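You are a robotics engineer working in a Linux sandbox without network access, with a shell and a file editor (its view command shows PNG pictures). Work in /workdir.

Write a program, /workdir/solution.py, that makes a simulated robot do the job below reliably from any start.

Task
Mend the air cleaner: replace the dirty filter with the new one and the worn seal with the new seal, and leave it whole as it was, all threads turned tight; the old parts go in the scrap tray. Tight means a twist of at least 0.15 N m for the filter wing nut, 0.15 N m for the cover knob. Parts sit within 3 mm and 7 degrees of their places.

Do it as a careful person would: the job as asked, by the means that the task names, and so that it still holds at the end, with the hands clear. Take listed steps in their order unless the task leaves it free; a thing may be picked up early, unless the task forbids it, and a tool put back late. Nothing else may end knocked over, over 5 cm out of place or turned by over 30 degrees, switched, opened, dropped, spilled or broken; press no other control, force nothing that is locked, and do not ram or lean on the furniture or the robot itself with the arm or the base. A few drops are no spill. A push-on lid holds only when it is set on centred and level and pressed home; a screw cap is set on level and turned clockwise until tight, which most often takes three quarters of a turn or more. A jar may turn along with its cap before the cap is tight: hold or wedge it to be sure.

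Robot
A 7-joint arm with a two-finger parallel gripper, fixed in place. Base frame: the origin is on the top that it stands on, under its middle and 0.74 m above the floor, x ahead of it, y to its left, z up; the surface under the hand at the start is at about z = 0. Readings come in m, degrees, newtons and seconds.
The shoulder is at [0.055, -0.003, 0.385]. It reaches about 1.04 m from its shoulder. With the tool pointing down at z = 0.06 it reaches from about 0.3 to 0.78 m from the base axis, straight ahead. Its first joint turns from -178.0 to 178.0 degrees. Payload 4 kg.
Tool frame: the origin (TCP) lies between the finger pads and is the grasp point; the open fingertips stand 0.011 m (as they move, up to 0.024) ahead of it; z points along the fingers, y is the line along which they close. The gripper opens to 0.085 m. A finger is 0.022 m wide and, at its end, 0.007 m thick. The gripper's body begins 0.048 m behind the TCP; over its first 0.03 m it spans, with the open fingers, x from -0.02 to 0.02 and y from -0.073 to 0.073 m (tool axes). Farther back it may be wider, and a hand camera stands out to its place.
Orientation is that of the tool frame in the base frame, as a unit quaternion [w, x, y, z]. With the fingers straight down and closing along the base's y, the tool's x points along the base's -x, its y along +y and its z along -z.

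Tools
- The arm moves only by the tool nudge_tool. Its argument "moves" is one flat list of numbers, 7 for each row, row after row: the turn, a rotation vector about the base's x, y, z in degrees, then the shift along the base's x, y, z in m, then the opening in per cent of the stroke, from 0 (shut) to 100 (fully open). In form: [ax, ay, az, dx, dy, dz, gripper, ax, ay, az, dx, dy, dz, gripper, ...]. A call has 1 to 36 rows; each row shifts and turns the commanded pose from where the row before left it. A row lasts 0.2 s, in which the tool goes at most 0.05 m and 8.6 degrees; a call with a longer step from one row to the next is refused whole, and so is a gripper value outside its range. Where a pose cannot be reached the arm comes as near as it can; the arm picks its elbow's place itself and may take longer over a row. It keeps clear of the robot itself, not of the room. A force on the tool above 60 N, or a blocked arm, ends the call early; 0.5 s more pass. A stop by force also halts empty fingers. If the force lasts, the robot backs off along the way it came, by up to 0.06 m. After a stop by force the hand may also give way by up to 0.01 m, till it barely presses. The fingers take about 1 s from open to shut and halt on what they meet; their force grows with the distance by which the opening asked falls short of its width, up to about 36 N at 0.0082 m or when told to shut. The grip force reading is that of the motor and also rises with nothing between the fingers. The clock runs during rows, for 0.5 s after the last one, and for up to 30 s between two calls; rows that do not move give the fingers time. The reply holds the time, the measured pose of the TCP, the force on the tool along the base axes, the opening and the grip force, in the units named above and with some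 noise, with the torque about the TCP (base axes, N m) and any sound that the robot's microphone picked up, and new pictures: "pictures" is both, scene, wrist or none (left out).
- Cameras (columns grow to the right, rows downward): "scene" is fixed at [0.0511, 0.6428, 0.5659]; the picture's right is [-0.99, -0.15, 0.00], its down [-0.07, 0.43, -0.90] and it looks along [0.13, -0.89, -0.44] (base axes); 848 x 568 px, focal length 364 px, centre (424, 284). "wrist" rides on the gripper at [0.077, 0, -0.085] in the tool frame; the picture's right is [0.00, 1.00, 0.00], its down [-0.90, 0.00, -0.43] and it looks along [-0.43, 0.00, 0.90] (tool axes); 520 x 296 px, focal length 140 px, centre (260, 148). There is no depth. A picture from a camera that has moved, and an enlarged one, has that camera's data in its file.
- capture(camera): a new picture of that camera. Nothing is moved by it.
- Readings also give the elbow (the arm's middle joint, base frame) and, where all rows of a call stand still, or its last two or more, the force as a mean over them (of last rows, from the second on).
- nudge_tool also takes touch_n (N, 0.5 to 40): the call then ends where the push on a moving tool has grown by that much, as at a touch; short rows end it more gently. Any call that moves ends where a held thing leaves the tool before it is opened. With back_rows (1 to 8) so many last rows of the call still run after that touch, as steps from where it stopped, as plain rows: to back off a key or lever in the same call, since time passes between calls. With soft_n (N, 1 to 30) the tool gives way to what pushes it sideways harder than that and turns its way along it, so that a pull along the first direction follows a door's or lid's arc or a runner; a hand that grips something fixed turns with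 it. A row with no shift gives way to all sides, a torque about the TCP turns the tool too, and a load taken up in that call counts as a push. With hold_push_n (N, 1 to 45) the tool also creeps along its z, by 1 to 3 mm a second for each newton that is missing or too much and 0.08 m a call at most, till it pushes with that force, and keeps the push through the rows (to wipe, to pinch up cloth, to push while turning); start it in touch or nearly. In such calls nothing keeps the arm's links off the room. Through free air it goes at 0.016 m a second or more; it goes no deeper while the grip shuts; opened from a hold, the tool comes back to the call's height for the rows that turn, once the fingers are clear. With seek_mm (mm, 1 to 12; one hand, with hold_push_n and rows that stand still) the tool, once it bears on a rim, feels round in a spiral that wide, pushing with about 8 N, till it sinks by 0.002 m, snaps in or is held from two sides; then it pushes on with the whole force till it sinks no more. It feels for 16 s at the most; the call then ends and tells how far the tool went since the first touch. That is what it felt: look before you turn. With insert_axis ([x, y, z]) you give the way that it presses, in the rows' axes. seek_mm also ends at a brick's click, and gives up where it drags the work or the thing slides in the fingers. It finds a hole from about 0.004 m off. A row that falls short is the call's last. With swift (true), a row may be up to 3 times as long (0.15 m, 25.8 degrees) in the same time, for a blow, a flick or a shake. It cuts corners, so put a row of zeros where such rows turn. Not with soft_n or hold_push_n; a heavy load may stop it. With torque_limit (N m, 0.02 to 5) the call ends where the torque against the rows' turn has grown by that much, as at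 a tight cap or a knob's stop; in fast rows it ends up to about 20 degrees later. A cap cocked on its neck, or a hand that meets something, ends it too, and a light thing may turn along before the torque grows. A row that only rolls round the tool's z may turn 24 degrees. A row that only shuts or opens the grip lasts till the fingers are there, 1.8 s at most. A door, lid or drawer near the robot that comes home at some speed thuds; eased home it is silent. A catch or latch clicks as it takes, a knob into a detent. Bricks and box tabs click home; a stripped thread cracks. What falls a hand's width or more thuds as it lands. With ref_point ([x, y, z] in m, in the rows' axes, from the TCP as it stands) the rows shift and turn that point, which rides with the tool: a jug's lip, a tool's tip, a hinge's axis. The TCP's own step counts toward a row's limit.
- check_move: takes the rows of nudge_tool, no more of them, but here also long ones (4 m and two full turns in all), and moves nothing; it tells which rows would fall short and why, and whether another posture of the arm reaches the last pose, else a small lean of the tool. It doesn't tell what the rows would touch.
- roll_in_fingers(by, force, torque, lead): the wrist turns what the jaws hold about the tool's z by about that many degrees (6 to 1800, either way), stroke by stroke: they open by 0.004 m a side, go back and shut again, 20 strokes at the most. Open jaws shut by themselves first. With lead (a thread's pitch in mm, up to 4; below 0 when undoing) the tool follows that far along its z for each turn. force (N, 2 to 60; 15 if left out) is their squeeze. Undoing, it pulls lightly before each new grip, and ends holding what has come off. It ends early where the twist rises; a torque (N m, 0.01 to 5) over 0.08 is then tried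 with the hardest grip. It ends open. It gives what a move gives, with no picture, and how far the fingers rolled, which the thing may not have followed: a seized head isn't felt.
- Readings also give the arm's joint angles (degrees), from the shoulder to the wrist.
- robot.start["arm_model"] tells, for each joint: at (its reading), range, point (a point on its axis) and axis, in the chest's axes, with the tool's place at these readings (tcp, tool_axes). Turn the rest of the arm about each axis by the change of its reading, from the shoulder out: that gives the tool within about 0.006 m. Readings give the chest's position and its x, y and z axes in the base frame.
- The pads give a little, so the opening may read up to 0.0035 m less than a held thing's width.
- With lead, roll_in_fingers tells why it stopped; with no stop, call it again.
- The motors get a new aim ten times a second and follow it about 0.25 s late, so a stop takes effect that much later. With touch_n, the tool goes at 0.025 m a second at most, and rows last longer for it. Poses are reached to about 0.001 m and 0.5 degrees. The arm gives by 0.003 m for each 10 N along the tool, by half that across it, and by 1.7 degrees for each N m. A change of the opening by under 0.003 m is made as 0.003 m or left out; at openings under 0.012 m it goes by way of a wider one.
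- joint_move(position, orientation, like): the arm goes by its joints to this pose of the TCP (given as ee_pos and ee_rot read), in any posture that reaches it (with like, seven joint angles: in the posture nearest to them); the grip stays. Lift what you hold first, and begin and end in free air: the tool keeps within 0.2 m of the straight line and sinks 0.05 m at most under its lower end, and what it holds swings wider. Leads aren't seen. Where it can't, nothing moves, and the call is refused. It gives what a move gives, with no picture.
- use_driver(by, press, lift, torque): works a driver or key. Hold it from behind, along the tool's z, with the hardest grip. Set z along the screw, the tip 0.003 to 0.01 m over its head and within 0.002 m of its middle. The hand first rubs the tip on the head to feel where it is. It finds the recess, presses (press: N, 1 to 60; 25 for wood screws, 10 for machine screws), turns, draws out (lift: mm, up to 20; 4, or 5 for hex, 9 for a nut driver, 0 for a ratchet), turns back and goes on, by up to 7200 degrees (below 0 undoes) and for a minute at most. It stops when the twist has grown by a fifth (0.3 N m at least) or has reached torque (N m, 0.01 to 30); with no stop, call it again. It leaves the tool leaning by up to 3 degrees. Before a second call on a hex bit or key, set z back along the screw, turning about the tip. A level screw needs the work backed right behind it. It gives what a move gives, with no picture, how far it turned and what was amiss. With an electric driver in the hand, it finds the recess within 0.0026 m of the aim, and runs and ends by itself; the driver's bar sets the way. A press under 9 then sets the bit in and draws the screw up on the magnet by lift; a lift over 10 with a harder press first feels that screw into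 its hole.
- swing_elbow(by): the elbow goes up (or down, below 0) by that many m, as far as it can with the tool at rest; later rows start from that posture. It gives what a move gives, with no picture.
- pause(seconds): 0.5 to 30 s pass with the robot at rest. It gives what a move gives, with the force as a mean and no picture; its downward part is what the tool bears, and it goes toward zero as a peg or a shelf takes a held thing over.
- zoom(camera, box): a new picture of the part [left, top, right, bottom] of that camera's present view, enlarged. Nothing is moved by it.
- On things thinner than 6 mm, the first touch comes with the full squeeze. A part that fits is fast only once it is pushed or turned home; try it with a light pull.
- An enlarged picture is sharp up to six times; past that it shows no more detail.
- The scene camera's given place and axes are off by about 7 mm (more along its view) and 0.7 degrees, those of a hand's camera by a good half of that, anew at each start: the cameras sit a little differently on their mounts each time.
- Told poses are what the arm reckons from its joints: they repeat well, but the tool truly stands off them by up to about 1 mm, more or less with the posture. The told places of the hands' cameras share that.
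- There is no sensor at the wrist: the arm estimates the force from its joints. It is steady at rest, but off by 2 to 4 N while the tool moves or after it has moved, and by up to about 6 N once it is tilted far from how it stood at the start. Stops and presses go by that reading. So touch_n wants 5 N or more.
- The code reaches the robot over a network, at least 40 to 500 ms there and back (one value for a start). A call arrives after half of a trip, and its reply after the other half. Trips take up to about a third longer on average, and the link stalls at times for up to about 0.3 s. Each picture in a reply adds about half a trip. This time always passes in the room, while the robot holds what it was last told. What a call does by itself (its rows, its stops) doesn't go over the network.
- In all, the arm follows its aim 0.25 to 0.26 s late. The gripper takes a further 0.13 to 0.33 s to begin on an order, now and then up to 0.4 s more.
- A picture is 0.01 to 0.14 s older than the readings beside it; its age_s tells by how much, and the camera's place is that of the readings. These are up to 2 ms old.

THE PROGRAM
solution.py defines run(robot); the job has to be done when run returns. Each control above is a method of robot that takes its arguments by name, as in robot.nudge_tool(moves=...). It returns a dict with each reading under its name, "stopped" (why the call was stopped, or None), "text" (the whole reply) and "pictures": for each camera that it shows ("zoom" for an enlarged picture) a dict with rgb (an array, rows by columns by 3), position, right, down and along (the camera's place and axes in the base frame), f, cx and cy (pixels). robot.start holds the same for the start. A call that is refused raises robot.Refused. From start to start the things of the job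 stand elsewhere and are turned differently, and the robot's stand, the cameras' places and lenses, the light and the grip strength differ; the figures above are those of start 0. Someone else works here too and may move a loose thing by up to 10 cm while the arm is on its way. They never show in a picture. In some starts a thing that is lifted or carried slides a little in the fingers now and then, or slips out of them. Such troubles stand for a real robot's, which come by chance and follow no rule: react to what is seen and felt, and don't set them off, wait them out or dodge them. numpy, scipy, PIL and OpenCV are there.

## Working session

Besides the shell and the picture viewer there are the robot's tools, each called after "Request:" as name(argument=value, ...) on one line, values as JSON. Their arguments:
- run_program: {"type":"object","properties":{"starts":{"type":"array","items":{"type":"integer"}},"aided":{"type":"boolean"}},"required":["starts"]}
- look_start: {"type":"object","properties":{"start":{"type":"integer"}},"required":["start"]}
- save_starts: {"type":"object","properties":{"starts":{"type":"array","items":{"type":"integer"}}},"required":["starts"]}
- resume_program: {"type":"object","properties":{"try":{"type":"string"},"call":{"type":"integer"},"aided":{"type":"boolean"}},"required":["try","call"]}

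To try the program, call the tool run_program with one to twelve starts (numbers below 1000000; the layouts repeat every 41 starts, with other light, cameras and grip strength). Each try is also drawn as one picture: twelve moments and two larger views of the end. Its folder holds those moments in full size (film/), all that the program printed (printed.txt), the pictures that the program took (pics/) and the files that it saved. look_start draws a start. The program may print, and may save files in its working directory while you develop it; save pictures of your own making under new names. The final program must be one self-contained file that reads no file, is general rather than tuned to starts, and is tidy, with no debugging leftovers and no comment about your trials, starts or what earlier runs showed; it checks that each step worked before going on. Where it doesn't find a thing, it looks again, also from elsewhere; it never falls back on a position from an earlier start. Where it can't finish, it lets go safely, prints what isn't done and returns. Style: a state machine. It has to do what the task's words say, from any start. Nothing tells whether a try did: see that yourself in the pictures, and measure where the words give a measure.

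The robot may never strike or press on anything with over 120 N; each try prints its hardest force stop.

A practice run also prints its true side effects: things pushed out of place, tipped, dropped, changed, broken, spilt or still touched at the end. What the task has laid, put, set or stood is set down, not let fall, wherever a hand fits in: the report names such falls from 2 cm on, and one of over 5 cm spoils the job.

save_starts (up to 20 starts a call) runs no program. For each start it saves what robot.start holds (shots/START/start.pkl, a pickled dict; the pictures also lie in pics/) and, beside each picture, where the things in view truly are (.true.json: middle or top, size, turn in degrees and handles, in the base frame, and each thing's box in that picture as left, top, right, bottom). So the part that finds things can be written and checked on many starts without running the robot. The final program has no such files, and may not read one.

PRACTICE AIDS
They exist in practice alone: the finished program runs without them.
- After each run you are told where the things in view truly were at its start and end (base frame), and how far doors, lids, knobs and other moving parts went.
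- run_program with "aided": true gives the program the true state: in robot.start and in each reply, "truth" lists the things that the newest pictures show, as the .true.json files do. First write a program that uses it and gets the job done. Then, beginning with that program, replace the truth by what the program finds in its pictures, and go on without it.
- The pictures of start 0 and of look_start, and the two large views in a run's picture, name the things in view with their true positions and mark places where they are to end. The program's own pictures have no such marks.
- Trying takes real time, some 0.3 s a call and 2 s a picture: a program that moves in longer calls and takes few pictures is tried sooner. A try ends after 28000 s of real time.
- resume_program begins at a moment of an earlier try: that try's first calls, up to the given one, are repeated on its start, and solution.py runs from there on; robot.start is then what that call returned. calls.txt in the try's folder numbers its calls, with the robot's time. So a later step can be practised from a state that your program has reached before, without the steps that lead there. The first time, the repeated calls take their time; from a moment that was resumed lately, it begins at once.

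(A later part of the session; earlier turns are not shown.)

```bash
cd /workdir && cat src/d_bench.py src/e_arm.py
```

```text
# ---------------------------------------------------------------------------------------------
# The work place
# ---------------------------------------------------------------------------------------------

@dataclasses.dataclass
class Solid:
    """An upright prism from the bench to `top`: a rectangle with these half sides, grown by a radius."""
    pose: Pose
    top: float
    radius: float = 0.0
    half: tuple = (0.0, 0.0)
    wall: float = math.inf    # how thick it is, if hollow

    @classmethod
    def of(cls, part, pose):
        middle, points = pose.apply(UP * part.height / 2), pose.apply(envelope(part))
        return cls(Pose(middle), points[:, 2].max(), max(apart(point, middle) for point in points))

    def beside(self, points):
        local = abs((points - self.pose.p) @ self.pose.R)[..., :2] - self.half
        outside = np.linalg.norm(np.maximum(local, 0), axis=-1) + np.minimum(local.max(-1), 0) - self.radius
        return np.maximum(outside, -outside - self.wall)

    def distance(self, points):
        beside, above = self.beside(points), points[..., 2] - self.top
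        return np.where((beside > 0) & (above > 0), np.hypot(beside, above), np.maximum(beside, above))

    def corners(self, margin=0.0):
        (x, y), ring = self.half, circle(self.radius + margin, 0, 16)
        corners = box((-x, x), (-y, y), (0, self.top))[:, None] + ring
        return Pose(at_height(self.pose.p, 0), self.pose.R).apply(corners.reshape(-1, 3))


ROBOT_STAND = [Solid(Pose(np.array([0.0225, 0.0425, 0])), 0.10, half=(0.1025, 0.1675)),
               Solid(Pose(SHOULDER), 0.30, 0.055), Solid(Pose(np.array([-0.05, 0.17, 0])), 0.30, 0.04)]


def arm_posture(hand):
    """The wrist and the elbow (kept up) for this tool pose, and the degrees left to a joint's limit."""
    wrist = hand.p - WRIST_TO_TCP * hand.R[:, 2]
    span = np.linalg.norm(wrist - SHOULDER)
    cosine = (span ** 2 - UPPER_ARM ** 2 - FOREARM ** 2) / (2 * UPPER_ARM * FOREARM)
    bend = math.acos(min(1.0, max(-1.0, cosine)))
    tilt = (math.atan2(apart(wrist, SHOULDER), wrist[2] - SHOULDER[2])
            - math.atan2(FOREARM * math.sin(bend), UPPER_ARM + FOREARM * math.cos(bend)))
    upper_arm = rot_z(bearing(wrist)) @ rot_y(math.degrees(tilt))
    forearm = upper_arm @ rot_y(math.degrees(bend))[:, 2]
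    flex = math.acos(min(1.0, forearm @ hand.R[:, 2]))
    margin = min(145 - math.degrees(bend), 117 - math.degrees(flex), 112 - abs(bearing(wrist)),
                 (UPPER_ARM + FOREARM - span) * 600)
    return wrist, SHOULDER + UPPER_ARM * upper_arm[:, 2], margin


@functools.cache
def hand_points(width):
    """Points all over the hand, in the tool frame."""
    return np.vstack([box(*(np.linspace(low, high, 2 + int(abs(high - low) / 0.035)) for low, high in ranges))
                      for ranges in finger_boxes(width) + WRIST_BOXES])


class Bench:
    """Where things are, and how much room they leave."""

    LEVELS = np.arange(0, 0.40, 0.01)
    TALLEST = 0.28
    BLOCKED = 100

    def __init__(self):
        self.grid = Grid((0.25, 0), (0.9, 1.05), 0.01)
        self.stud, self.plate_yaw = None, 0
        self.tray = None
        self.stack = [WORN_SEAL, DIRTY_FILTER, NUT, COVER, KNOB]
        self.loose = {}
        self.bare = np.ones(self.grid.x.shape, np.float32)
        self.room = np.ones((len(self.LEVELS), *self.grid.x.shape))

    def parts(self, without=()):
        """The parts whose places are known; `without` names some, or PAN for all on the stud, to leave out."""
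        found = [Solid.of(part, pose) for part, pose in self.loose.items() if part not in without]
        for part in self.stack if self.stud is not None and PAN not in without else ():
            found.append(Solid(Pose(self.stud), part.seat + part.height, part.radius))
            if part is COVER:
                found[-1:] = [Solid(Pose(self.stud), part.seat + COVER_SHOULDER, part.radius),
                              Solid(Pose(self.stud), part.seat + part.height, part.grip_width / 2)]
        return found

    def solids(self, without=()):
        """All known things; `without` names parts, PAN (the whole cleaner) or Goal.TRAY to leave out."""
        found = ROBOT_STAND + self.parts(without)
        if self.stud is not None and PAN not in without:
            middle = Pose(self.stud)
            found += [self.plate(self.plate_yaw), Solid(middle, COVER.seat, PAN.radius),
                      Solid(middle, PAN.height, PAN.radius, wall=0.003),
                      Solid(middle, SPIGOT_TOP, SPIGOT_RADIUS), Solid(middle, STUD_TIP, 0.006)]
        if self.tray is not None and Goal.TRAY not in without:
            found += [self.tray_floor(), Solid(self.tray, TRAY_HEIGHT, half=TRAY_SIZE / 2, wall=TRAY_WALL)]
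        return found

    def plate(self, yaw):
        return Solid(Pose(self.stud, rot_z(yaw)), PLATE_HEIGHT, 0.005, PLATE_SIZE / 2)

    def tray_floor(self):
        return Solid(self.tray, TRAY_FLOOR, half=TRAY_SIZE / 2)

    def in_tray(self, point):
        return self.tray_floor().beside(point) < -TRAY_WALL

    def stands_free(self, part):
        return part in self.loose and self.loose[part].tilt < 8 and self.loose[part].p[2] < 0.003

    def lies_in_tray(self, part):
        return part in self.loose and self.in_tray(self.loose[part].apply(UP * part.height / 2))

    def supports(self, part, place):
        """The heights of all that a part could be lying on near this place."""
        cells = Grid(place, 0.02, 0.005).points()
        tops = np.max([solid.top * (solid.beside(cells) < 0) for solid in self.solids((part,))], 0)
        levels, counts = np.unique(tops, return_counts=True)
        return levels[counts >= 8]

    def chart_bare(self, views):
        """Map the bare bench: all that some view shows as such."""
        seen = np.max([sample(view.bench_top(), view.project(self.grid.points())) for view in views], axis=0)
        self.bare = ndimage.binary_opening(seen > 0.6, iterations=2).astype(np.float32)
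        cells = self.grid.points()
        self.plate_yaw = min(range(0, 180, 3), key=lambda yaw: np.sum(
            seen * ramp(self.plate(yaw).beside(cells), 0.02, -0.02)))

    def known(self):
        """The map of the bare bench, with what the job's own things stand on."""
        if self.tray is None:
            return self.bare
        cells, own = self.grid.points(), self.solids()[len(ROBOT_STAND):]
        return np.maximum(self.bare, np.min([solid.beside(cells) for solid in own], 0) < 0.02)

    def chart_room(self, views):
        """Map the distance to unknown things, which fill all space that no line of sight has crossed."""
        free = np.zeros(self.room.shape, bool)
        for view in views:
            backdrop = view.bench_top()
            for solid in ROBOT_STAND[:1] + self.solids()[len(ROBOT_STAND):]:
                corners = np.clip(view.project(solid.corners(0.015)), -3000, 3000).astype(np.int32)
                cv2.fillConvexPoly(backdrop, cv2.convexHull(corners), 1)
            backdrop = cv2.morphologyEx(backdrop * view.clear, cv2.MORPH_OPEN, np.ones((5, 5)))
            free |= np.array([sample(backdrop, view.project(self.grid.points(z))) > 0.5 for z in self.LEVELS])
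        free[self.LEVELS > self.TALLEST] = True
        filled = np.logical_and.accumulate(~ndimage.binary_opening(free, np.ones((3, 1, 1))), axis=0)
        filled &= ndimage.binary_opening(filled[2])
        self.room = (ndimage.distance_transform_edt(~filled) - ndimage.distance_transform_edt(filled)) * 0.01

    def awkwardness(self, hand, points, solids):
        """Zero for a tool pose with ample reach and room for these points of it; over 4 for a bad one."""
        wrist, elbow, margin = arm_posture(hand)
        forearm = np.linspace(wrist, elbow, 6)[:4, None] + box(*[(-0.035, 0.035)] * 3)
        points = np.vstack([hand.apply(points), *forearm])
        cells = np.c_[points[:, 2] / 0.01, self.grid.pixels(points)[:, ::-1] - 0.5]
        unknown = ndimage.map_coordinates(self.room, cells.T, order=1, mode="nearest").min()
        known = min(solid.distance(points).min() for solid in solids)
        return (5 * max(0, 1 - margin / 12) ** 2 + 5 * max(0, 1 - known / 0.02) ** 2
                + 2 * float(np.clip(1 - unknown / 0.04, 0, 2)) ** 2 + self.BLOCKED * (known < 0.001 or margin < -3))

    def likelihood(self, part, views, near=None):
        """A grid, and how likely the part is on each cell: by its colour and the bare bench around it."""
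        step = max(0.0025, part.radius / 8)
        grid = Grid((0.25, 0), (0.9, 1.05), step) if near is None else Grid(near, 0.25, step)
        cells, whole_cleaner = self.grid.pixels(grid.points()), part is PAN or part in self.stack
        support = part.seat if whole_cleaner else 0.0
        others = self.parts((part, PAN) if whole_cleaner else (part,))
        score = agreed([contrast(view.without(others), view.coloured_like(part) * (view.dark() if part.dark else 1),
                                 part, grid, support) for view in views])
        reach = Grid((0, 0), 0.16, 0.01).distance((0, 0)) - (PLATE_RADIUS if whole_cleaner else part.radius)
        around, _ = mean_over((reach > 0.015) & (reach < 0.05), self.known(), np.ones_like(self.bare))
        score *= 0.4 + 0.6 * ramp(sample(around, cells), 0.2, 0.7)
        if self.tray is not None and not whole_cleaner:
            strays = [contrast(view.without(self.solids((part,))), 1 - view.bench_top(), part, grid, 0) for view in views]
            score += np.maximum(agreed(strays), 0) * sample(self.bare, cells)
        return grid, np.where(abs(grid.distance(SHOULDER) - 0.58) < 0.46, score, -1)

    def spot(self, part, views):
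        """The most likely place of a part, and its score."""
        grid, score = self.likelihood(part, views)
        return grid.best(score)

    def parking(self, part, rejected=()):
        """Good places to set a part aside: near the cleaner, with room all round and out of the way."""
        cells = self.grid.points()
        room = ndimage.distance_transform_edt(self.bare) * self.grid.step
        for solid in self.solids((part,)):
            room = np.minimum(room, solid.beside(cells))
        for other, pose in self.loose.items():
            if other in (NEW_SEAL, NEW_FILTER) and part is COVER:
                lane = Pose(pose.p, rot_z(bearing(pose.p))) @ Pose(np.array([-0.08, 0, 0]))
                room = np.minimum(room, Solid(lane, 0, half=(0.08, 0.02)).beside(cells))
        for place in rejected:
            room = np.minimum(room, self.grid.distance(place))
        reach = self.grid.distance(SHOULDER)
        score = (np.minimum(room - part.radius, 0.075) - 0.06 * self.grid.distance(self.stud)
                 - np.maximum(0, abs(reach - 0.47) - 0.14))
        score[abs(np.arctan2(self.grid.y, self.grid.x - SHOULDER[0])) > math.radians(98)] = -1
        places = []
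        for _ in range(4):
            places.append(self.grid.best(score)[0])
            score[self.grid.distance(places[-1]) < 0.03] = -1
        return places

    def tray_places(self, part):
        """Free places for a part in the tray; the first part leaves room for the second."""
        x, y = TRAY_SIZE / 2 - TRAY_WALL - part.radius - 0.011
        places = self.tray.apply(box(np.linspace(-x, x, 5), (-y, 0, y), (TRAY_FLOOR,)))
        others = [pose.p for other, pose in self.loose.items() if other is not part and self.in_tray(pose.p)]
        if not others:
            return [place for place in places if apart(place, self.tray.p) >= x - 0.001]
        return [place for place in places if all(apart(place, other) > 0.062 for other in others)]


# ---------------------------------------------------------------------------------------------
# Moving
# ---------------------------------------------------------------------------------------------

FAST, CARRY, GENTLE, SLOW, CREEP = 0.04, 0.02, 0.01, 0.003, 0.001    # metres a row
SURVEY_HEIGHT = 0.42    # well over all that stands on the bench


def turn_between(a, b):
    return Rotation.from_matrix(b.R @ a.R.T).as_rotvec(degrees=True)


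def straight(start, end):
    turn = turn_between(start, end)
    return lambda s: Pose(start.p + s * (end.p - start.p),
                          Rotation.from_rotvec(s * turn, degrees=True).as_matrix() @ start.R)


def swings(start, end, roll):
    """Ways between two tool poses on which the wrist goes round the shoulder and unwinds `roll`.

    The hand changes its heading only while it hangs straight down, which keeps the wrist from flipping.
    """
    def coordinates(pose, roll):
        wrist = pose.p - WRIST_TO_TCP * pose.R[:, 2]
        angle = bearing(wrist)
        return np.array([angle, apart(wrist, SHOULDER), pose.p[2],
                         roll + wrap(pose.yaw - angle - roll), lean_of(pose)])

    def way(first, last, s):
        angle, radius, z, turn, lean = first + s * (last - first)
        axes = tool_axes(angle + turn, lean)
        return Pose(at_height(polar(angle, radius, 0) + WRIST_TO_TCP * axes[:, 2], z), axes)

    first, last = coordinates(start, roll), coordinates(end, 0)
    knots = [first, last]
    if abs(first[3] - last[3]) > 10:
        knots[1:1] = [np.r_[(2 * near + far)[:3] / 3, near[3], 0]
                      for near, far in ((first, last), (last, first)) if abs(near[4]) > 10]
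    return [functools.partial(way, *pair) for pair in zip(knots, knots[1:])]


class Arm:
    """The robot's controls.  Rows add to the commanded pose, so that is tracked as `aim`."""

    def __init__(self, robot):
        self.robot, self.reading = robot, robot.start
        self.aim, self.opening = self.pose, STROKE
        self.lens = robot.start["pictures"]["wrist"]
        self.seat = self.pose.inverse() @ told_camera(self.lens)

    @property
    def pose(self):
        w, *xyz = self.reading["ee_rot"]
        return Pose(np.array(self.reading["ee_pos"]), Rotation.from_quat([*xyz, w]).as_matrix())

    @property
    def width(self):
        return self.reading["width"]

    @property
    def clasps(self):
        """True if something keeps the fingers from the opening asked."""
        return self.width > 0.005 and (self.width > self.opening + 0.001 or self.reading["finger_force"] > 2.5)

    @property
    def load(self):
        return -self.reading["force"][2]

    @property
    def twist(self):
        return self.reading["torque"][2]

    @property
    def roll(self):
        return self.reading["joint angles"][4] + self.reading["joint angles"][6]

    @property
    def wrist_reversed(self):
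        return self.reading["joint angles"][5] < 0

    def rows(self, poses):
        """Rows through these poses, rounded so that the robot takes them as they are, and their end."""
        values, end = [], self.aim
        for pose in poses:
            turn, shift = turn_between(end, pose).round(1), (pose.p - end.p).round(4)
            values += [*turn.tolist(), *shift.tolist(), 100 * self.opening / STROKE]
            end = Pose(end.p + shift, Rotation.from_rotvec(turn, degrees=True).as_matrix() @ end.R)
        return values, end

    def follow(self, poses, **guard):
        """One row to each pose.  True if the guard (a touch or a torque) ended the move."""
        moves, end = self.rows(poses)
        self.reading = self.robot.nudge_tool(moves=moves, **guard)
        stopped = self.reading["stopped"] or next((key for key in self.reading if "out of reach" in key), None)
        self.aim = self.pose if stopped else end
        if stopped and not (guard and "asked" in stopped):
            raise Setback(stopped)
        return bool(stopped)

    def glide(self, way, pace, **guard):
        """Follow way(0) to way(1) with a soft start and end.  True if the guard ended the move."""
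        marks = [way(s) for s in np.linspace(0, 1, 13)]
        length = 12 * max(max(np.linalg.norm(b.p - a.p) / pace,
                              np.linalg.norm(turn_between(a, b)) / min(7.5, 300 * pace))
                          for a, b in zip(marks, marks[1:]))
        if length * pace < 0.0003:
            return False
        calls = math.ceil(length / 34)
        count = math.ceil(length / calls) + 2
        steps = np.minimum(3, np.minimum(np.arange(count), np.arange(count)[::-1]) + 1)
        return any(self.follow([way((call + share) / calls) for share in np.cumsum(steps) / steps.sum()], **guard)
                   for call in range(calls))

    def go(self, target, pace, **guard):
        return self.glide(straight(self.aim, target), pace, **guard)

    def settle(self, target, pace=GENTLE):
        """Go to a pose in free air and take out what the readings show to be left."""
        self.go(target, pace)
        error = max(np.linalg.norm(self.pose.p - target.p) * 1000, np.linalg.norm(turn_between(self.pose, target)))
        if error > 5:
            raise Setback("something is in the hand's way")
        if error > 0.7:
            self.aim = straight(self.aim, self.pose)(1 if error > 1.5 else 0.5)
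            self.go(target, GENTLE)

    def feel(self, target, pace, force=6):
        """Go straight towards a pose.  True if something stopped the tool twice at the same place."""
        stop = None
        while self.go(target, pace if stop is None else min(pace, 0.002), touch_n=force):
            if stop is not None and np.linalg.norm(self.pose.p - stop) < 0.0012:
                return True
            stop = self.pose.p
        return False

    def let_up(self, target):
        """End a push with the fingertips, which the robot may report as a thing leaving the tool."""
        with contextlib.suppress(Setback):
            self.go(target, SLOW)
        self.go(target, SLOW)

    def seek(self):
        """Feel round for a hole, pressing down."""
        self.reading = self.robot.nudge_tool(moves=self.rows([self.aim] * 3)[0], hold_push_n=8, seek_mm=3,
                                             insert_axis=[0, 0, -1])
        self.aim = self.pose

    def grip(self, opening):
        """Open or shut the fingers; asked twice, since a soft thing's give can end the call."""
        self.opening = min(opening, STROKE)
        try:
            self.follow([self.aim])
        except Setback:
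            self.follow([self.aim])

    def raise_elbow(self):
        if abs(self.reading["joint angles"][2]) > 35:
            self.reading = self.robot.swing_elbow(by=0.3)

    def reset_posture(self):
        """Go high and turn the joints to the posture that leaves the hand most room to roll."""
        angle = float(np.clip(bearing(self.aim.p), -70, 70))
        self.go(Pose(polar(angle, 0.45, SURVEY_HEIGHT), self.aim.R), FAST)
        x, y, z, w = Rotation.from_matrix(tool_axes(angle, 20)).as_quat().tolist()
        self.reading = self.robot.joint_move(position=self.aim.p.tolist(), orientation=[w, x, y, z],
                                             like=[angle, 10, 0, 95, 0, 55, 0])
        self.aim = self.pose

    def can_follow(self, poses):
        return "would fall short" not in self.robot.check_move(moves=self.rows(poses)[0])

    def look(self):
        return View(self.robot.capture(camera="wrist")["pictures"]["wrist"], self.pose, self.seat, self.width)

    def look_from_scene(self):
        return View(self.robot.capture(camera="scene")["pictures"]["scene"])

    def close_up(self, point, half):
        """An enlarged wrist view that reaches `half` above and below a point."""
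        x, y, depth = (self.pose @ self.seat).inverse().apply(point)
        size = np.array(self.lens["rgb"].shape[1::-1])
        reach = size / size[1] * np.clip(self.lens["f"] * half / depth, 25, size[1] / 2)
        middle = np.array([self.lens["cx"], self.lens["cy"]]) + self.lens["f"] * np.array([x, y]) / depth
        middle = np.clip(middle, reach, size - reach)
        reply = self.robot.zoom(camera="wrist", box=[int(edge) for edge in (*(middle - reach), *(middle + reach))])
        return View(reply["pictures"]["zoom"], self.pose, self.seat, self.width)
```

```bash
cd /workdir && sed -n 1,400p src/f_job.py
```

```text
# ---------------------------------------------------------------------------------------------
# The job
# ---------------------------------------------------------------------------------------------

class Goal(Enum):
    ASIDE = "set aside"
    TRAY = "put in the scrap tray"
    STUD = "fitted"


class State(Enum):
    SURVEY = auto()         # map the bench and find the things
    CHOOSE = auto()         # pick the state that brings the present step on
    UNSCREW = auto()
    LIFT_OFF = auto()       # draw a part off the stud
    PICK_UP = auto()        # take an upright part from the bench
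    SET_DOWN = auto()
    FIT = auto()            # put a part on the stud
    PRESS = auto()
    TIGHTEN = auto()
    CHECK = auto()          # look whether the part is where it belongs
    RECOVER = auto()        # after a setback
    FIND = auto()           # look for a part that fell or was moved
    RESCUE = auto()         # take a part that lies tipped, perched or hemmed in
    LAY_ASIDE = auto()      # put it on a free place, as upright as can be
    WITHDRAW = auto()
    DONE = auto()


STEPS = ((KNOB, Goal.ASIDE), (COVER, Goal.ASIDE), (NUT, Goal.ASIDE),
         (DIRTY_FILTER, Goal.TRAY), (WORN_SEAL, Goal.TRAY),
         (NEW_SEAL, Goal.STUD), (NEW_FILTER, Goal.STUD), (NUT, Goal.STUD), (COVER, Goal.STUD), (KNOB, Goal.STUD))

PATIENCE = 24           # setbacks and rescues that the whole job may have
SURE = 0.42             # share of an outline that a picture has to bear out
PASSING_HEIGHT = 0.165  # nothing of the hand or its load travels lower
LEANS = (-35, 55)       # how far the hand can lean close over the bench
TIGHT = 0.28            # N m: the 0.15 asked for, and the error of the reading
GIVE = 1.7              # degrees that the arm gives for each N m
PRESS_OPENING = 0.02


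def righting_lean(grip):
    """The lean of the hand that holds a part most nearly upright, with the tool at `grip` on it."""
    return math.degrees(math.atan2(grip.R[2, 0], -grip.R[2, 2]))


class Job:
    def __init__(self, robot):
        self.arm, self.bench = Arm(robot), Bench()
        self.steps = list(STEPS)
        self.patience, self.trouble = PATIENCE, None
        self.setbacks = 0       # of the present step
        self.grip = None        # the tool's pose in the frame of the part that it holds
        self.held_width = 0.0
        self.last_place = None  # of a part that is lost
        self.wound = 0.0        # how far the part being tightened has been turned

    @property
    def part(self):
        return self.steps[0][0]

    @property
    def goal(self):
        return self.steps[0][1]

    def run(self):
        state = State.SURVEY
        while state is not State.DONE:
            try:
                state = getattr(self, state.name.lower())()
            except (Setback, self.arm.robot.Refused) as trouble:
                self.setbacks, self.patience, self.trouble = self.setbacks + 1, self.patience - 1, trouble
                state = (State.DONE if state is State.WITHDRAW else
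                         State.RECOVER if self.patience > 0 else State.WITHDRAW)
        for part, goal in self.steps:
            print(f"Not done: the {part.name} is not {goal.value}.")
        print(f"Stopped by: {self.trouble}" if self.steps else "The air cleaner is mended.")

    def next_step(self):
        self.steps.pop(0)
        self.setbacks, self.wound = 0, 0.0
        return State.CHOOSE

    def lose(self, place):
        """Note that the part is no longer known to be anywhere."""
        if self.part in self.bench.stack:
            self.bench.stack.remove(self.part)
        self.bench.loose.pop(self.part, None)
        self.grip, self.last_place = None, at_height(place, 0)

    # -- Getting about ------------------------------------------------------------------------

    def bulk(self):
        """Points on the hand and on what it holds, in the tool frame."""
        if self.grip is None:
            return hand_points(self.arm.opening)
        return np.vstack([hand_points(round(self.held_width + 0.015, 3)),
                          self.grip.inverse().apply(envelope(self.part))])

    def lowest(self, hand):
        """How far the hand and its load reach below the TCP."""
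        return -(self.bulk() @ hand.R[2]).min()

    def route(self, target):
        """Ways up, across and down towards a tool pose, at the least height that leaves ample room."""
        start, points, solids = self.arm.aim, self.bulk(), self.bench.solids()
        floor = PASSING_HEIGHT + max(self.lowest(start), self.lowest(target))
        routes = []
        for height in floor + np.arange(0, 0.25, 0.04):
            first, last, low = (Pose(at_height(pose.p, max(pose.p[2], z)), pose.R)
                                for pose, z in ((start, height), (target, height), (target, floor)))
            across = swings(first, last, self.arm.roll)
            cost = max(self.bench.awkwardness(way(s), points, solids)
                       for way in across for s in np.linspace(0, 1, 12 // len(across) + 1))
            routes.append((cost + 4 * height, [straight(start, first), *across, straight(last, low)]))
            if cost < 0.1:
                break
        return min(routes, key=lambda route: route[0])[1]

    def travel(self, target):
        arm = self.arm
        if apart(arm.aim.p, target.p) > 0.02 or np.linalg.norm(turn_between(arm.aim, target)) > 10:
            self.cross(target)
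            if arm.wrist_reversed and lean_of(target) < 10 and self.grip is None:
                arm.reset_posture()
                self.cross(target)
            arm.raise_elbow()
        arm.settle(target)

    def cross(self, target):
        for way in self.route(target):
            self.arm.glide(way, FAST if self.grip is None else CARRY)

    def easiest(self, options):
        """Of (cost, tool pose) options the cheapest that the arm can get to."""
        ranked = sorted((option for option in options if option[0] < Bench.BLOCKED), key=lambda option: option[0])
        for _, hand in ranked[:3] + ranked[3:24:2]:
            if self.arm.can_follow([way(s) for way in self.route(hand) for s in np.linspace(1 / 6, 1, 6)] + [hand]):
                return hand
        raise Setback("no pose of the hand reaches the place")

    def grasps(self, grip, places, without, yaws=None):
        """(cost, tool pose) for each heading in which the tool can stand at `grip` over one of these places."""
        points, options = self.bulk(), []
        for place in places:
            solids = [solid for solid in self.bench.solids(without) if solid.top > place[2] + 0.005]
            heading = bearing(place)
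            for turn in np.arange(-150, 151, 15) if yaws is None else wrap(yaws - heading):
                hand = Pose(place, rot_z(heading + turn)) @ grip
                cost = max(self.bench.awkwardness(hand.moved(UP * lift), points, solids) for lift in (0, 0.05, 0.12))
                options.append((cost + (turn / 150) ** 2 + 0.1 * abs(wrap(hand.yaw - self.arm.aim.yaw)) / 180, hand))
        return options

    def square_to(self, pose):
        """The headings in which the pads lie flat on a part, or None if any will do."""
        return pose.yaw + np.arange(0, 360, self.part.period) if self.part.period else None

    def best_grip(self, source, without, targets, target_without):
        """The grip that suits both taking the part from one place and leaving it at one of the others."""
        best = None
        for rank, lean in enumerate(self.part.leans):
            grip = grip_on(self.part, lean)
            cost = 0.15 * rank + sum(
                min(cost for cost, _ in self.grasps(grip, places, left_out))
                for places, left_out in (([source], without), (targets, target_without)))
            if best is None or cost < best[0]:
                best = cost, grip
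            if cost < 0.15 * (rank + 1):
                break
        return best[1]

    def peek(self, point, distance=0.0):
        """Bring the camera over a point, clear of what the hand holds."""
        points, solids, options = self.bulk(), self.bench.solids(), []
        for lean, turn in itertools.product((0, 15, 30, 45), range(-150, 151, 30)):
            axes = tool_axes(bearing(point) + turn, lean)
            height = max(PASSING_HEIGHT + self.lowest(Pose(point, axes)), distance)
            eye = axes @ (self.arm.seat.p + (0.012 if self.grip and self.part is COVER else -0.01, 0, 0))
            sight = tool_axes(bearing(point) + turn, 0.6 * lean)[:, 2]
            hand = Pose(point + sight * (height + eye[2] - point[2]) / sight[2] - eye, axes)
            options.append((self.bench.awkwardness(hand, points, solids) + lean / 30 + (turn / 150) ** 2, hand))
        self.travel(self.easiest(options))

    # -- Finding things -----------------------------------------------------------------------

    def overview(self, angle, radius, lean):
        angle = np.clip(angle, -92, 92)
        self.travel(Pose(polar(angle, radius, SURVEY_HEIGHT), tool_axes(angle, lean)))
        return self.arm.look()

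    def look_round(self, point):
        """Views of a point's wider surroundings from four sides, and from the scene camera."""
        angle, far = bearing(point), np.clip(apart(point, SHOULDER) + 0.05, 0.52, 0.62)
        return [self.overview(*where) for where in ((angle, 0.36, 10), (angle - 30, 0.42, 15),
                                                    (angle, far, 28), (angle + 30, 0.42, 15))]

    def sweep(self):
        """Views of the whole bench."""
        side = 1 if bearing(self.arm.pose.p) > 0 else -1
        return [self.overview(side * angle, 0.45, 18) for angle in range(90, -91, -30)]

    def calibrate(self, spot):
        """Look at the cover from four sides to learn how the wrist camera sits."""
        views, heading = [], bearing(spot)
        self.peek(spot, 0.30)
        spot = measure_standing(self.arm.close_up(at_height(spot, 0.09), 0.12), COVER, spot, 0.05)[0].p
        for turn, back, height in ((0, 0, 0.30), (0, 0.11, 0.22), (-90, 0, 0.20), (90, 0, 0.20)):
            axes = tool_axes(heading + turn)
            self.travel(Pose(at_height(spot, height) - back * axes[:, 0], axes))
            views.append(self.arm.close_up(at_height(spot, 0.09), 0.075))
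        seat, place, sure = calibrate_seat(views, self.arm.seat, spot)
        if sure < SURE:
            raise Setback("the cover does not look as it should")
        self.arm.seat, self.bench.stud = seat, at_height(place, 0)

    def chart(self, views, scene):
        """Find the new parts and the tray in these views and map the rest.  True if all were found."""
        bench = self.bench
        bench.loose, bench.tray = {}, None
        for view in views:
            view.reseat(self.arm.seat)
        bench.chart_bare(views)
        scores = []
        for part in (NEW_SEAL, NEW_FILTER):
            place, score = bench.spot(part, views + [scene])
            bench.loose[part] = Pose(place)
            scores.append(score)
        bench.tray, score = tray_match([view.without(bench.solids()) for view in views],
                                       Grid((0.25, 0), (0.9, 1.05), 0.008))
        bench.chart_room(views)
        return min(scores) > 0.4 and score > 0.55

    def look_down_on(self, point):
        self.peek(point, 0.32)
        return [self.hide_load(self.arm.close_up(point, 0.25))]

    def search(self, part, near):
        """Yield ever less likely places of a part that is not where it was, looking further afield."""
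        rejected = []
        for around, look in ((near, lambda: self.look_down_on(near)), (None, lambda: self.look_round(near)),
                             (None, self.sweep)):
            grid, score = self.bench.likelihood(part, look(), around)
            for _ in range(3):
                for place in rejected:
                    score[grid.distance(place) < min(part.radius + 0.015, 0.04)] = -1
                place, best = grid.best(score)
                if best > 0.25:
                    yield place
                    rejected.append(place)

    def measure_stud(self):
        """Measure where the cleaner stands, from where the hand is.  Returns the view, or None."""
        bench = self.bench
        for within in (0.02, 0.004):
            view = self.hide_load(self.arm.close_up(at_height(bench.stud, 0.06), 0.07))
            if COVER in bench.stack:
                pose, sure = measure_standing(view, COVER, at_height(bench.stud, COVER.seat), within)
            else:
                pose, sure = measure_standing(view, PAN, bench.stud, within)
            if sure < SURE:
                return None
            shift, bench.stud = apart(pose.p, bench.stud), at_height(pose.p, 0)
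            if shift < 0.008:
                return view
            self.peek(bench.stud)
        return None

    def sight_stud(self):
        """Go and see exactly where the cleaner stands, following it if it was moved."""
        shown = COVER if COVER in self.bench.stack else PAN
        last = self.bench.stud
        for place in itertools.chain([last], self.search(shown, last)):
            self.bench.stud = place
            self.peek(place)
            view = self.measure_stud()
            if view:
                return view
        self.bench.stud = last
        raise Setback("the air cleaner is not to be found")

    def on_stud(self, view):
        """The pose of the part if this view shows it on the stud, seated or resting loosely."""
        part, stud = self.part, self.bench.stud
        places = [at_height(stud, level) for level in {part.seat, part.seat + part.free_run}]
        pose, sure = max((measure_standing(view, part, place, 0.004) for place in places),
                         key=lambda found: found[1] + 0.1 * (found[0].p[2] == part.seat))
        if sure < SURE:
            pose, sure = measure_fallen(view, part, places, 0.004)
        return pose if sure > SURE and apart(pose.p, stud) < 0.006 and pose.tilt < 15 else None

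    def sight_fitted(self):
        pose = self.on_stud(self.sight_stud())
        if pose is None:
            self.lose(self.bench.stud)
            raise Setback(f"the {self.part.name} is not to be seen on the cleaner")
        return pose

    def measure_loose(self, place):
        """Measure the part that stands near this place, from where the hand is."""
        part = self.part
        view = self.arm.close_up(place + UP * part.height / 2, part.radius + 0.03)
        return measure_standing(view.without(self.bench.parts((part,))), part, place, 0.025)

    def sight_fallen(self, place):
        """Go and see how the part lies near this place.  Returns its pose, or None."""
        part = self.part
        for _ in range(2):
            self.peek(place)
            levels = self.bench.supports(part, place)
            view = self.arm.close_up(at_height(place, np.mean(levels)), part.radius + 0.04)
            pose, sure = measure_fallen(view, part, [at_height(place, level) for level in levels], 0.025)
            middle = pose.apply(UP * part.height / 2)
            if sure < SURE / 2 or apart(middle, place) < 0.012:
                break
            place = at_height(middle, 0)
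        return pose if sure > SURE else None

    def sight_tray(self):
        bench = self.bench
        self.peek(bench.tray.p, 0.25)
        for attempt in range(3):
            views = [self.arm.look()] if attempt == 0 else self.look_round(bench.tray.p)
            views = [self.hide_load(view.without(bench.solids((Goal.TRAY, DIRTY_FILTER, WORN_SEAL)))) for view in views]
            pose, score = tray_match(views, Grid(bench.tray.p, 0.25, 0.004), bench.tray.p)
            if score > 0.55 and apart(pose.p, bench.tray.p) < 0.12:
                bench.tray = pose
                return
        raise Setback("the scrap tray is not to be found")

    def hide_load(self, view):
        if self.grip is not None:
            view.hide((view.hand @ self.grip.inverse()).apply(envelope(self.part) * 1.1))
        return view

    def holding(self):
        return self.grip is not None and self.arm.clasps and self.arm.width > self.held_width - 0.004

    def check_hold(self, fresh=False):
        """Make sure that the part is in the fingers, and note how it sits there."""
        part, expected = self.part, self.grip.inverse()
        view = self.arm.close_up(self.arm.pose.apply(expected.apply(UP * part.height * 0.7)), part.radius + 0.015)
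        held, sure = measure_held(view, part, expected, fresh)
        if not self.holding() or sure < SURE / 2:
            raise Setback(f"the {part.name} does not sit in the fingers")
        if sure > SURE:
            axes = tool_axes(0, righting_lean(held.inverse()))
            self.grip = Pose(-axes @ held.p, axes)

    # -- Handling -----------------------------------------------------------------------------

    def held_at(self, place, yaw=None):
        """The tool pose that holds the part upright with its underside at this place."""
        return Pose(place, rot_z(self.arm.aim.yaw if yaw is None else yaw)) @ self.grip

    def underside(self):
        return (self.arm.pose @ self.grip.inverse()).p

    def reach_down(self, hand, clear, slack=0.003):
        """Lower the open hand round a part, feeling its way from `clear` above the pose on."""
        self.arm.settle(hand.moved(UP * clear))
        if self.arm.feel(hand, 0.005) and self.arm.pose.p[2] > hand.p[2] + slack:
            raise Setback(f"the fingers are stopped on their way round the {self.part.name}")

    def close_on(self, grip, anyhow=False):
        arm, part = self.arm, self.part
        arm.grip(part.squeeze)
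        if not arm.clasps or not (anyhow or abs(arm.width - part.grip_width) < 0.007):
            raise Setback(f"the fingers missed the {part.name}")
        self.grip, self.held_width = grip, arm.width

    def open_hand(self, spare=0.02):
        self.arm.grip(self.part.grip_width + spare + (0.01 if self.part is NUT else 0))
        self.grip = None

    def raised(self, height=PASSING_HEIGHT):
        """The tool pose straight above the present one at which nothing reaches below this height."""
        aim = self.arm.aim
        return aim.moved(UP * max(0, height + self.lowest(aim) - aim.p[2]))

    def rise(self, height=PASSING_HEIGHT):
        self.arm.go(self.raised(height), CARRY)

    def lifts_clear(self):
        """Lift what the hand holds, if that is not fast.  True if it came."""
        return self.holding() and self.part not in self.bench.stack and not self.arm.feel(self.raised(), 0.005, 8)

    def stroke_middle(self):
        """The heading about which the hand has most room for half turns on the stud."""
        part, stud = self.part, self.bench.stud
        points, solids = hand_points(0.05), self.bench.solids((PAN,))

        def cost(turn):
            hands = [Pose(at_height(stud, part.seat), rot_z(bearing(stud) + turn + swing)) @ grip_on(part, 0)
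                     for swing in range(-90, 91, 30)]
            return max(self.bench.awkwardness(hand, points, solids) for hand in hands) + (turn / 100) ** 2

        return bearing(stud) + min(range(-60, 61, 15), key=cost)
```

```bash
cd /workdir && sed -n 400,790p src/f_job.py
```

```text
        return bearing(stud) + min(range(-60, 61, 15), key=cost)

    def take_thread(self, middle):
        """Grip the nut or the knob on the stud, at a heading within the strokes' range."""
        part, grip = self.part, grip_on(self.part, 0)
        self.open_hand()
        pose = self.sight_fitted()
        yaw = middle if part is NUT else middle + (68 if self.goal is Goal.STUD else -68)
        hand = Pose(at_height(self.bench.stud, part.seat), rot_z(yaw + wrap(pose.yaw - yaw, part.period))) @ grip
        self.travel(Pose(at_height(hand.p, PASSING_HEIGHT + 0.025), hand.R))
        self.reach_down(hand, 0.025)
        self.close_on(grip)

    def wind(self, angle, level, pace=15, pull=0.0, **guard):
        """Roll the hand about the stud and follow the thread, from the part's underside at `level` on.

        A gripped part draws the hand towards the stud's true axis, which the next stroke then uses.
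        """
        arm, bench, grip = self.arm, self.bench, self.grip or grip_on(self.part, 0)
        climb = self.part.lead * angle / 360 if self.grip else 0
        poses = [Pose(at_height(bench.stud, level + share * climb), rot_z(arm.aim.yaw + share * angle)) @ grip
                 for share in np.linspace(0, 1, math.ceil(abs(angle) / pace) + 1)]
        if pull:
            poses += [poses[-1].moved(UP * pull * share) for share in (0.4, 0.8, 1)]
        stopped = arm.follow(poses, **guard)
        if self.grip and not stopped:
            bench.stud = bench.stud + 0.4 * at_height(arm.pose.p - arm.aim.p, 0)
        return stopped

    def comes_free(self, angle, level, pace=15):
        """Make a stroke, then pull lightly.  True if the thread does not hold the part."""
        before = self.arm.pose.p[2]
        self.wind(angle, level, pace, pull=0.003 + max(0, self.underside()[2] - level))
        return self.arm.pose.p[2] > before + self.part.lead * angle / 360 + 0.0018

    def snug(self):
        """Turn on bit by bit until the twist stands."""
        relaxed = self.arm.twist
        for _ in range(4):
            self.wind(-6, self.underside()[2], 3)
            if self.arm.twist - relaxed > TIGHT + 0.1:
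                break

    def let_go(self):
        """Open the hand.  Returns the twist that it bore, told by the reading and by how it springs back."""
        arm = self.arm
        twist, yaw = arm.twist, arm.pose.yaw
        self.open_hand()
        return (twist - arm.twist + wrap(yaw - arm.pose.yaw) / GIVE) / 2

    def destinations(self):
        """Where the part may go next, and what need not be avoided there."""
        if self.goal is Goal.STUD:
            return [at_height(self.bench.stud, self.part.seat)], (self.part, PAN)
        if self.goal is Goal.TRAY:
            return self.bench.tray_places(self.part), (self.part,)
        return self.bench.parking(self.part), (self.part,)

    # -- The states ---------------------------------------------------------------------------

    def survey(self):
        arm, bench = self.arm, self.bench
        arm.grip(STROKE)
        arm.go(Pose(polar(np.clip(bearing(arm.aim.p), -90, 90), 0.45, SURVEY_HEIGHT), arm.aim.R), FAST)
        views = self.sweep() if self.setbacks else [self.overview(bearing(arm.aim.p), 0.4, 12)]
        scene = arm.look_from_scene()
        views += self.look_round(bench.spot(COVER, views + [scene])[0])
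        spot, score = bench.spot(COVER, views)
        if score < 0.5:
            raise Setback("the air cleaner is not to be found")
        bench.stud = spot
        self.calibrate(at_height(spot, COVER.seat))
        if not self.chart(views, scene) and not self.chart(views + self.sweep(), arm.look_from_scene()):
            raise Setback("the new parts and the tray are not all to be found")
        return State.CHOOSE

    def choose(self):
        bench = self.bench
        if not self.steps or self.patience <= 0:
            return State.WITHDRAW
        part, goal = self.steps[0]
        if part in bench.stack and goal is Goal.STUD:
            return State.TIGHTEN if part.lead else State.CHECK if part is NEW_SEAL else State.PRESS
        if part in bench.stack:
            return State.UNSCREW if part.lead else State.LIFT_OFF
        if part not in bench.loose:
            return State.FIND
        if (goal is Goal.ASIDE and bench.stands_free(part)) or (goal is Goal.TRAY and bench.lies_in_tray(part)):
            return self.next_step()
        return State.PICK_UP if bench.stands_free(part) else State.RESCUE

    def unscrew(self):
        arm, part, middle = self.arm, self.part, self.stroke_middle()
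        self.take_thread(middle)
        level, stroke = part.seat, 90 - wrap(arm.aim.yaw - middle)
        for _ in range(22):
            if self.comes_free(stroke, level):
                return State.LIFT_OFF
            self.open_hand()
            level, stroke = min(level + part.lead * stroke / 360, part.seat + part.free_run + 0.001), 180
            self.wind(-stroke, level)
            self.close_on(grip_on(part, 0))
        raise Setback(f"the {part.name} does not come off")

    def lift_off(self):
        arm, part, bench = self.arm, self.part, self.bench
        if self.grip is None:
            self.open_hand()
            level = self.sight_fitted().p[2]
            seat = at_height(bench.stud, level)
            grip = self.best_grip(seat, (PAN,), *self.destinations())
            hand = self.easiest(self.grasps(grip, [seat], (PAN,)))
            self.travel(Pose(at_height(hand.p, PASSING_HEIGHT + self.lowest(hand)), hand.R))
            self.reach_down(hand, part.height - part.grip_level + 0.008)
            self.close_on(grip)
        start, load = arm.aim, arm.load
        if (arm.feel(self.held_at(at_height(bench.stud, self.underside()[2] + 0.025)), 0.002, 40 if part.squeeze else 8)
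                or arm.load > load + 8 or arm.feel(self.held_at(at_height(bench.stud, PASSING_HEIGHT)), 0.005, 10)):
            arm.feel(start, SLOW)
            raise Setback(f"the {part.name} catches on the stud")
        bench.stack.remove(part)
        self.check_hold()
        return State.SET_DOWN

    def pick_up(self):
        arm, part, bench = self.arm, self.part, self.bench
        self.open_hand(0.025)
        for _ in range(3):
            pose = bench.loose[part]
            grip = self.best_grip(pose.p, (part,), *self.destinations())
            options = self.grasps(grip, [pose.p], (part,), self.square_to(pose))
            if min(cost for cost, _ in options) >= Bench.BLOCKED or self.setbacks % 4 == 3:
                return State.RESCUE
            hand = self.easiest(options)
            self.travel(hand.moved(UP * (part.height - part.grip_level + 0.05)))
            found, sure = self.measure_loose(at_height(pose.p, 0))
            if sure < SURE:
                break
            bench.loose[part] = found
            turn = wrap(found.yaw - hand.yaw, part.period) if part.period else 0
            if apart(found.p, pose.p) < 0.012 and abs(turn) < 25:
                self.reach_down(Pose(found.p, rot_z(hand.yaw + turn)) @ grip, part.height - part.grip_level + 0.008)
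                self.close_on(grip)
                del bench.loose[part]
                arm.go(arm.aim.moved(UP * 0.02), GENTLE)
                self.check_hold(fresh=True)
                return State.FIT if self.goal is Goal.STUD else State.SET_DOWN
        raise Setback(f"the {part.name} is not where it was")

    def free_place(self):
        """A place on the bench for the part, which has just been seen to be free."""
        bench, part, rejected = self.bench, self.part, []
        for _ in range(5):
            place = bench.parking(part, rejected)[0]
            self.peek(place)
            view = self.hide_load(self.arm.look().without(bench.solids()))
            patch = Grid(place, part.radius + 0.03, 0.004)
            pixels, inside = view.project(patch.points()), patch.distance(place) < part.radius + 0.03
            if sample(view.bench_top(), pixels)[inside].sum() > 0.9 * sample(view.clear, pixels)[inside].sum():
                return place
            rejected.append(place)
        raise Setback(f"there is no room for the {part.name}")

    def set_down(self):
        arm, part = self.arm, self.part
        if self.goal is Goal.TRAY:
            self.sight_tray()
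        places = self.bench.tray_places(part) if self.goal is Goal.TRAY else [self.free_place()]
        hand = self.easiest(self.grasps(self.grip, places, (part,)))
        place = (hand @ self.grip.inverse()).p
        self.travel(hand.moved(UP * 0.04))
        self.check_hold()
        arm.settle(self.held_at(place + UP * 0.03))
        if not arm.feel(self.held_at(place + UP * 0.004), 0.004):
            arm.go(self.held_at(place - UP * 0.0015), CREEP, touch_n=5)
        if self.underside()[2] > place[2] + 0.006:
            raise Setback(f"something is in the way of the {part.name}")
        self.open_hand(0.014)
        self.bench.loose[part] = Pose(place, rot_z(arm.aim.yaw))
        arm.go(arm.aim.moved(UP * (part.height - part.grip_level + 0.05)), CARRY)
        return State.CHECK

    def fit(self):
        arm, part, bench = self.arm, self.part, self.bench
        self.sight_stud()
        seat = at_height(bench.stud, part.seat)
        yaw = self.stroke_middle() + 90 if part.lead else self.easiest(self.grasps(self.grip, [seat], (PAN,))).yaw
        self.travel(self.held_at(at_height(seat, PASSING_HEIGHT), yaw))
        self.check_hold()
        arm.settle(self.held_at(at_height(seat, STUD_TIP + 0.004)))
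        rest = seat + UP * part.free_run
        slack = 0.008 if part is NEW_SEAL else 0.0015 if part.lead else 0.003
        for _ in range(2):
            if not arm.feel(self.held_at(rest + UP * 0.003), SLOW) and part is not NEW_SEAL:
                arm.feel(self.held_at(rest - UP * 0.003), CREEP, 5)
            if self.underside()[2] < rest[2] + slack or part is NEW_SEAL:
                break
            arm.seek()
            rest = at_height(self.underside(), rest[2])
        if self.underside()[2] > rest[2] + max(slack, 0.004):
            raise Setback(f"the {part.name} does not go on")
        if part.lead:
            bench.stud = at_height(self.underside(), 0)
            if (self.comes_free(-180, self.underside()[2] - 0.001, 7.5)
                    and not arm.feel(arm.aim.moved(UP * 0.01), 0.002, 8)):
                raise Setback(f"the thread of the {part.name} does not take")
            self.wound = 180
        bench.stack.append(part)
        self.open_hand(0.02 if part.lead else 0.014)
        if part.lead:
            self.wind(180, part.seat)
            self.close_on(grip_on(part, 0))
        return State.CHOOSE

    def press(self):
        """Push the filter or the cover home with the fingertips; the filter takes the seal with it, level."""
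        arm, part = self.arm, self.part
        self.rise()
        if self.setbacks:
            self.sight_fitted()
        tips = Pose(at_height(self.bench.stud, part.seat + part.height + fingertip(PRESS_OPENING)),
                    tool_axes(self.stroke_middle()))
        self.travel(Pose(at_height(tips.p, PASSING_HEIGHT + self.lowest(tips)), tips.R))
        arm.grip(PRESS_OPENING)
        arm.settle(tips.moved(UP * (part.free_run + 0.01)))
        for depth in (0.004, 0.009, 0.013, 0.017) if part.free_run else (0.003,):
            arm.go(tips.moved(-UP * depth), CREEP)
            height = arm.pose.p[2] - tips.p[2]
            arm.let_up(tips.moved(UP * (max(height, 0) + 0.003)))
            if height < 0.001:
                break
        if abs(height) > 0.0015:
            raise Setback(f"the {part.name} does not go home")
        return State.CHECK

    def tighten(self):
        arm, part, middle = self.arm, self.part, self.stroke_middle()
        if self.grip is None:
            self.take_thread(middle)
        thread = 360 * part.free_run / part.lead
        for _ in range(24):
            before = wrap(arm.aim.yaw - middle)
            pace = 15 if 0 < self.wound < thread - 540 else 7.5
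            if self.wind(-before - 90, part.seat + 0.0003, pace, torque_limit=TIGHT):
                self.snug()
            after = wrap(arm.aim.yaw - middle)
            self.wound += before - after
            if self.let_go() > TIGHT:
                if self.wound < 0.6 * thread:
                    raise Setback(f"the {part.name} binds before it is down")
                return State.CHECK
            self.wind(180 if after < -75 else 0, part.seat)
            self.close_on(grip_on(part, 0))
        raise Setback(f"the {part.name} does not get tight")

    def check(self):
        part, bench = self.part, self.bench
        if self.goal is Goal.STUD:
            self.rise()
            self.sight_fitted()
            return self.next_step()
        pose, sure = self.measure_loose(bench.loose[part].p)
        if sure < SURE:
            raise Setback(f"the {part.name} is not where it was set down")
        bench.loose[part] = pose
        return State.CHOOSE

    def recover(self):
        arm, part, bench = self.arm, self.part, self.bench
        if bench.tray is None:
            return State.SURVEY
        if self.lifts_clear():
            return State.LAY_ASIDE
        if self.grip is not None and not (self.holding() and part in bench.stack):
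            self.lose(self.underside())
        elif part in bench.loose:
            self.lose(bench.loose[part].p)
        self.open_hand(0.03)
        self.rise()
        if arm.wrist_reversed:
            arm.reset_posture()
        if part in bench.stack and self.goal is Goal.STUD and self.setbacks % 3 == 0:
            again = [(NEW_SEAL, Goal.ASIDE), (NEW_SEAL, Goal.STUD)] if part is NEW_FILTER else []
            self.steps[:0] = [(part, Goal.ASIDE), *again]
        return State.CHOOSE

    def find(self):
        part, bench, near = self.part, self.bench, self.last_place
        places = self.search(part, near)
        if apart(near, bench.stud) < PAN.radius:
            self.peek(bench.stud)
            if self.on_stud(self.arm.close_up(at_height(bench.stud, 0.06), 0.07)):
                bench.stack.append(part)
                return State.CHOOSE
            places = itertools.chain([bench.stud], places)
        for place in places:
            pose = None
            with contextlib.suppress(Setback):
                pose = self.sight_fallen(place)
            if pose is None:
                continue
            if pose.tilt < 8 and apart(pose.p, bench.stud) < 0.004:
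                bench.stack.append(part)
            else:
                bench.loose[part] = pose
            return State.CHOOSE
        self.patience -= PATIENCE // 4
        raise Setback(f"the {part.name} is not to be found")

    def rescue(self):
        arm, part, bench = self.arm, self.part, self.bench
        self.setbacks, self.patience = self.setbacks + 1, self.patience - 1
        pose = bench.loose[part]
        middle, axis = pose.apply(waist(part)), pose.R[:, 2]
        floor = max(0.0, pose.apply(np.vstack(whole(part).pieces))[:, 2].min())
        on_side = 25 < pose.tilt < 155
        yaws = math.degrees(math.atan2(axis[1], axis[0])) + np.array([0, 180]) if on_side else \
            self.square_to(pose) if part is NUT else None
        width = 2 * part.radius if part is NUT and on_side else part.grip_width
        arm.grip(width + 0.022)
        reach = round(middle[2] - floor, 3)
        low = max(0.0015, reach - 0.014) if on_side else part.grip_level if pose.tilt < 90 else 0.002
        options = []
        for lean in (LEANS[0], -20, 0, 15, 30, 45, LEANS[1]):
            for cost, hand in self.grasps(pinch(width, low, reach + 0.008, lean), [at_height(middle, floor)],
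                                          (part,), yaws):
                wanted = righting_lean(pose.inverse() @ hand)
                left = abs(wanted - np.clip(wanted, *LEANS)) - max(10, pose.tilt - 80)
                options.append((cost + (max(0, left) / 12) ** 2 + (lean / 60) ** 2, hand))
        if min(cost for cost, _ in options) >= Bench.BLOCKED:
            return self.clear_way(middle)
        hand = self.easiest(options)
        self.travel(hand.moved(UP * (part.height + 0.02)))
        self.reach_down(hand, part.height + 0.01, 0.008)
        self.close_on(pose.inverse() @ arm.pose, anyhow=True)
        if arm.feel(arm.aim.moved(UP * 0.03), SLOW, 10):
            self.open_hand()
            raise Setback(f"the {part.name} is stuck")
        del bench.loose[part]
        return State.LAY_ASIDE

    def clear_way(self, place):
        """Move aside the loose part that stands nearest to a place."""
        bench = self.bench
        gaps = {other: apart(pose.p, place) - other.radius for other, pose in bench.loose.items()
                if other is not self.part and bench.stands_free(other)}
        if not gaps or min(gaps.values()) > 0.15:
            raise Setback(f"there is no room to take the {self.part.name}")
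        self.steps.insert(0, (min(gaps, key=gaps.get), Goal.ASIDE))
        return State.RESCUE

    def lay_aside(self):
        arm, part = self.arm, self.part
        place = self.free_place()
        hand = Pose(np.zeros(3), tool_axes(0, np.clip(righting_lean(self.grip), *LEANS)))
        middle = (hand @ self.grip.inverse()).apply(UP * part.height / 2)
        hand = self.easiest(self.grasps(hand.moved(at_height(-middle, self.lowest(hand))), [place], (part,)))
        self.travel(hand.moved(UP * 0.035))
        arm.feel(hand.moved(-UP * 0.012), 0.002)
        arm.grip(self.held_width + 0.02)
        self.lose(place)
        self.rise()
        return State.CHOOSE

    def withdraw(self):
        arm = self.arm
        if self.lifts_clear():
            try:
                self.lay_aside()
            except (Setback, arm.robot.Refused):
                with contextlib.suppress(Setback):
                    arm.feel(Pose(at_height(arm.aim.p, 0), arm.aim.R), SLOW)
        if self.steps:
            arm.grip(min(arm.width + 0.02, STROKE))
        self.grip = None
        self.rise(0.3)
        return State.DONE


def run(robot):
    Job(robot).run()
```

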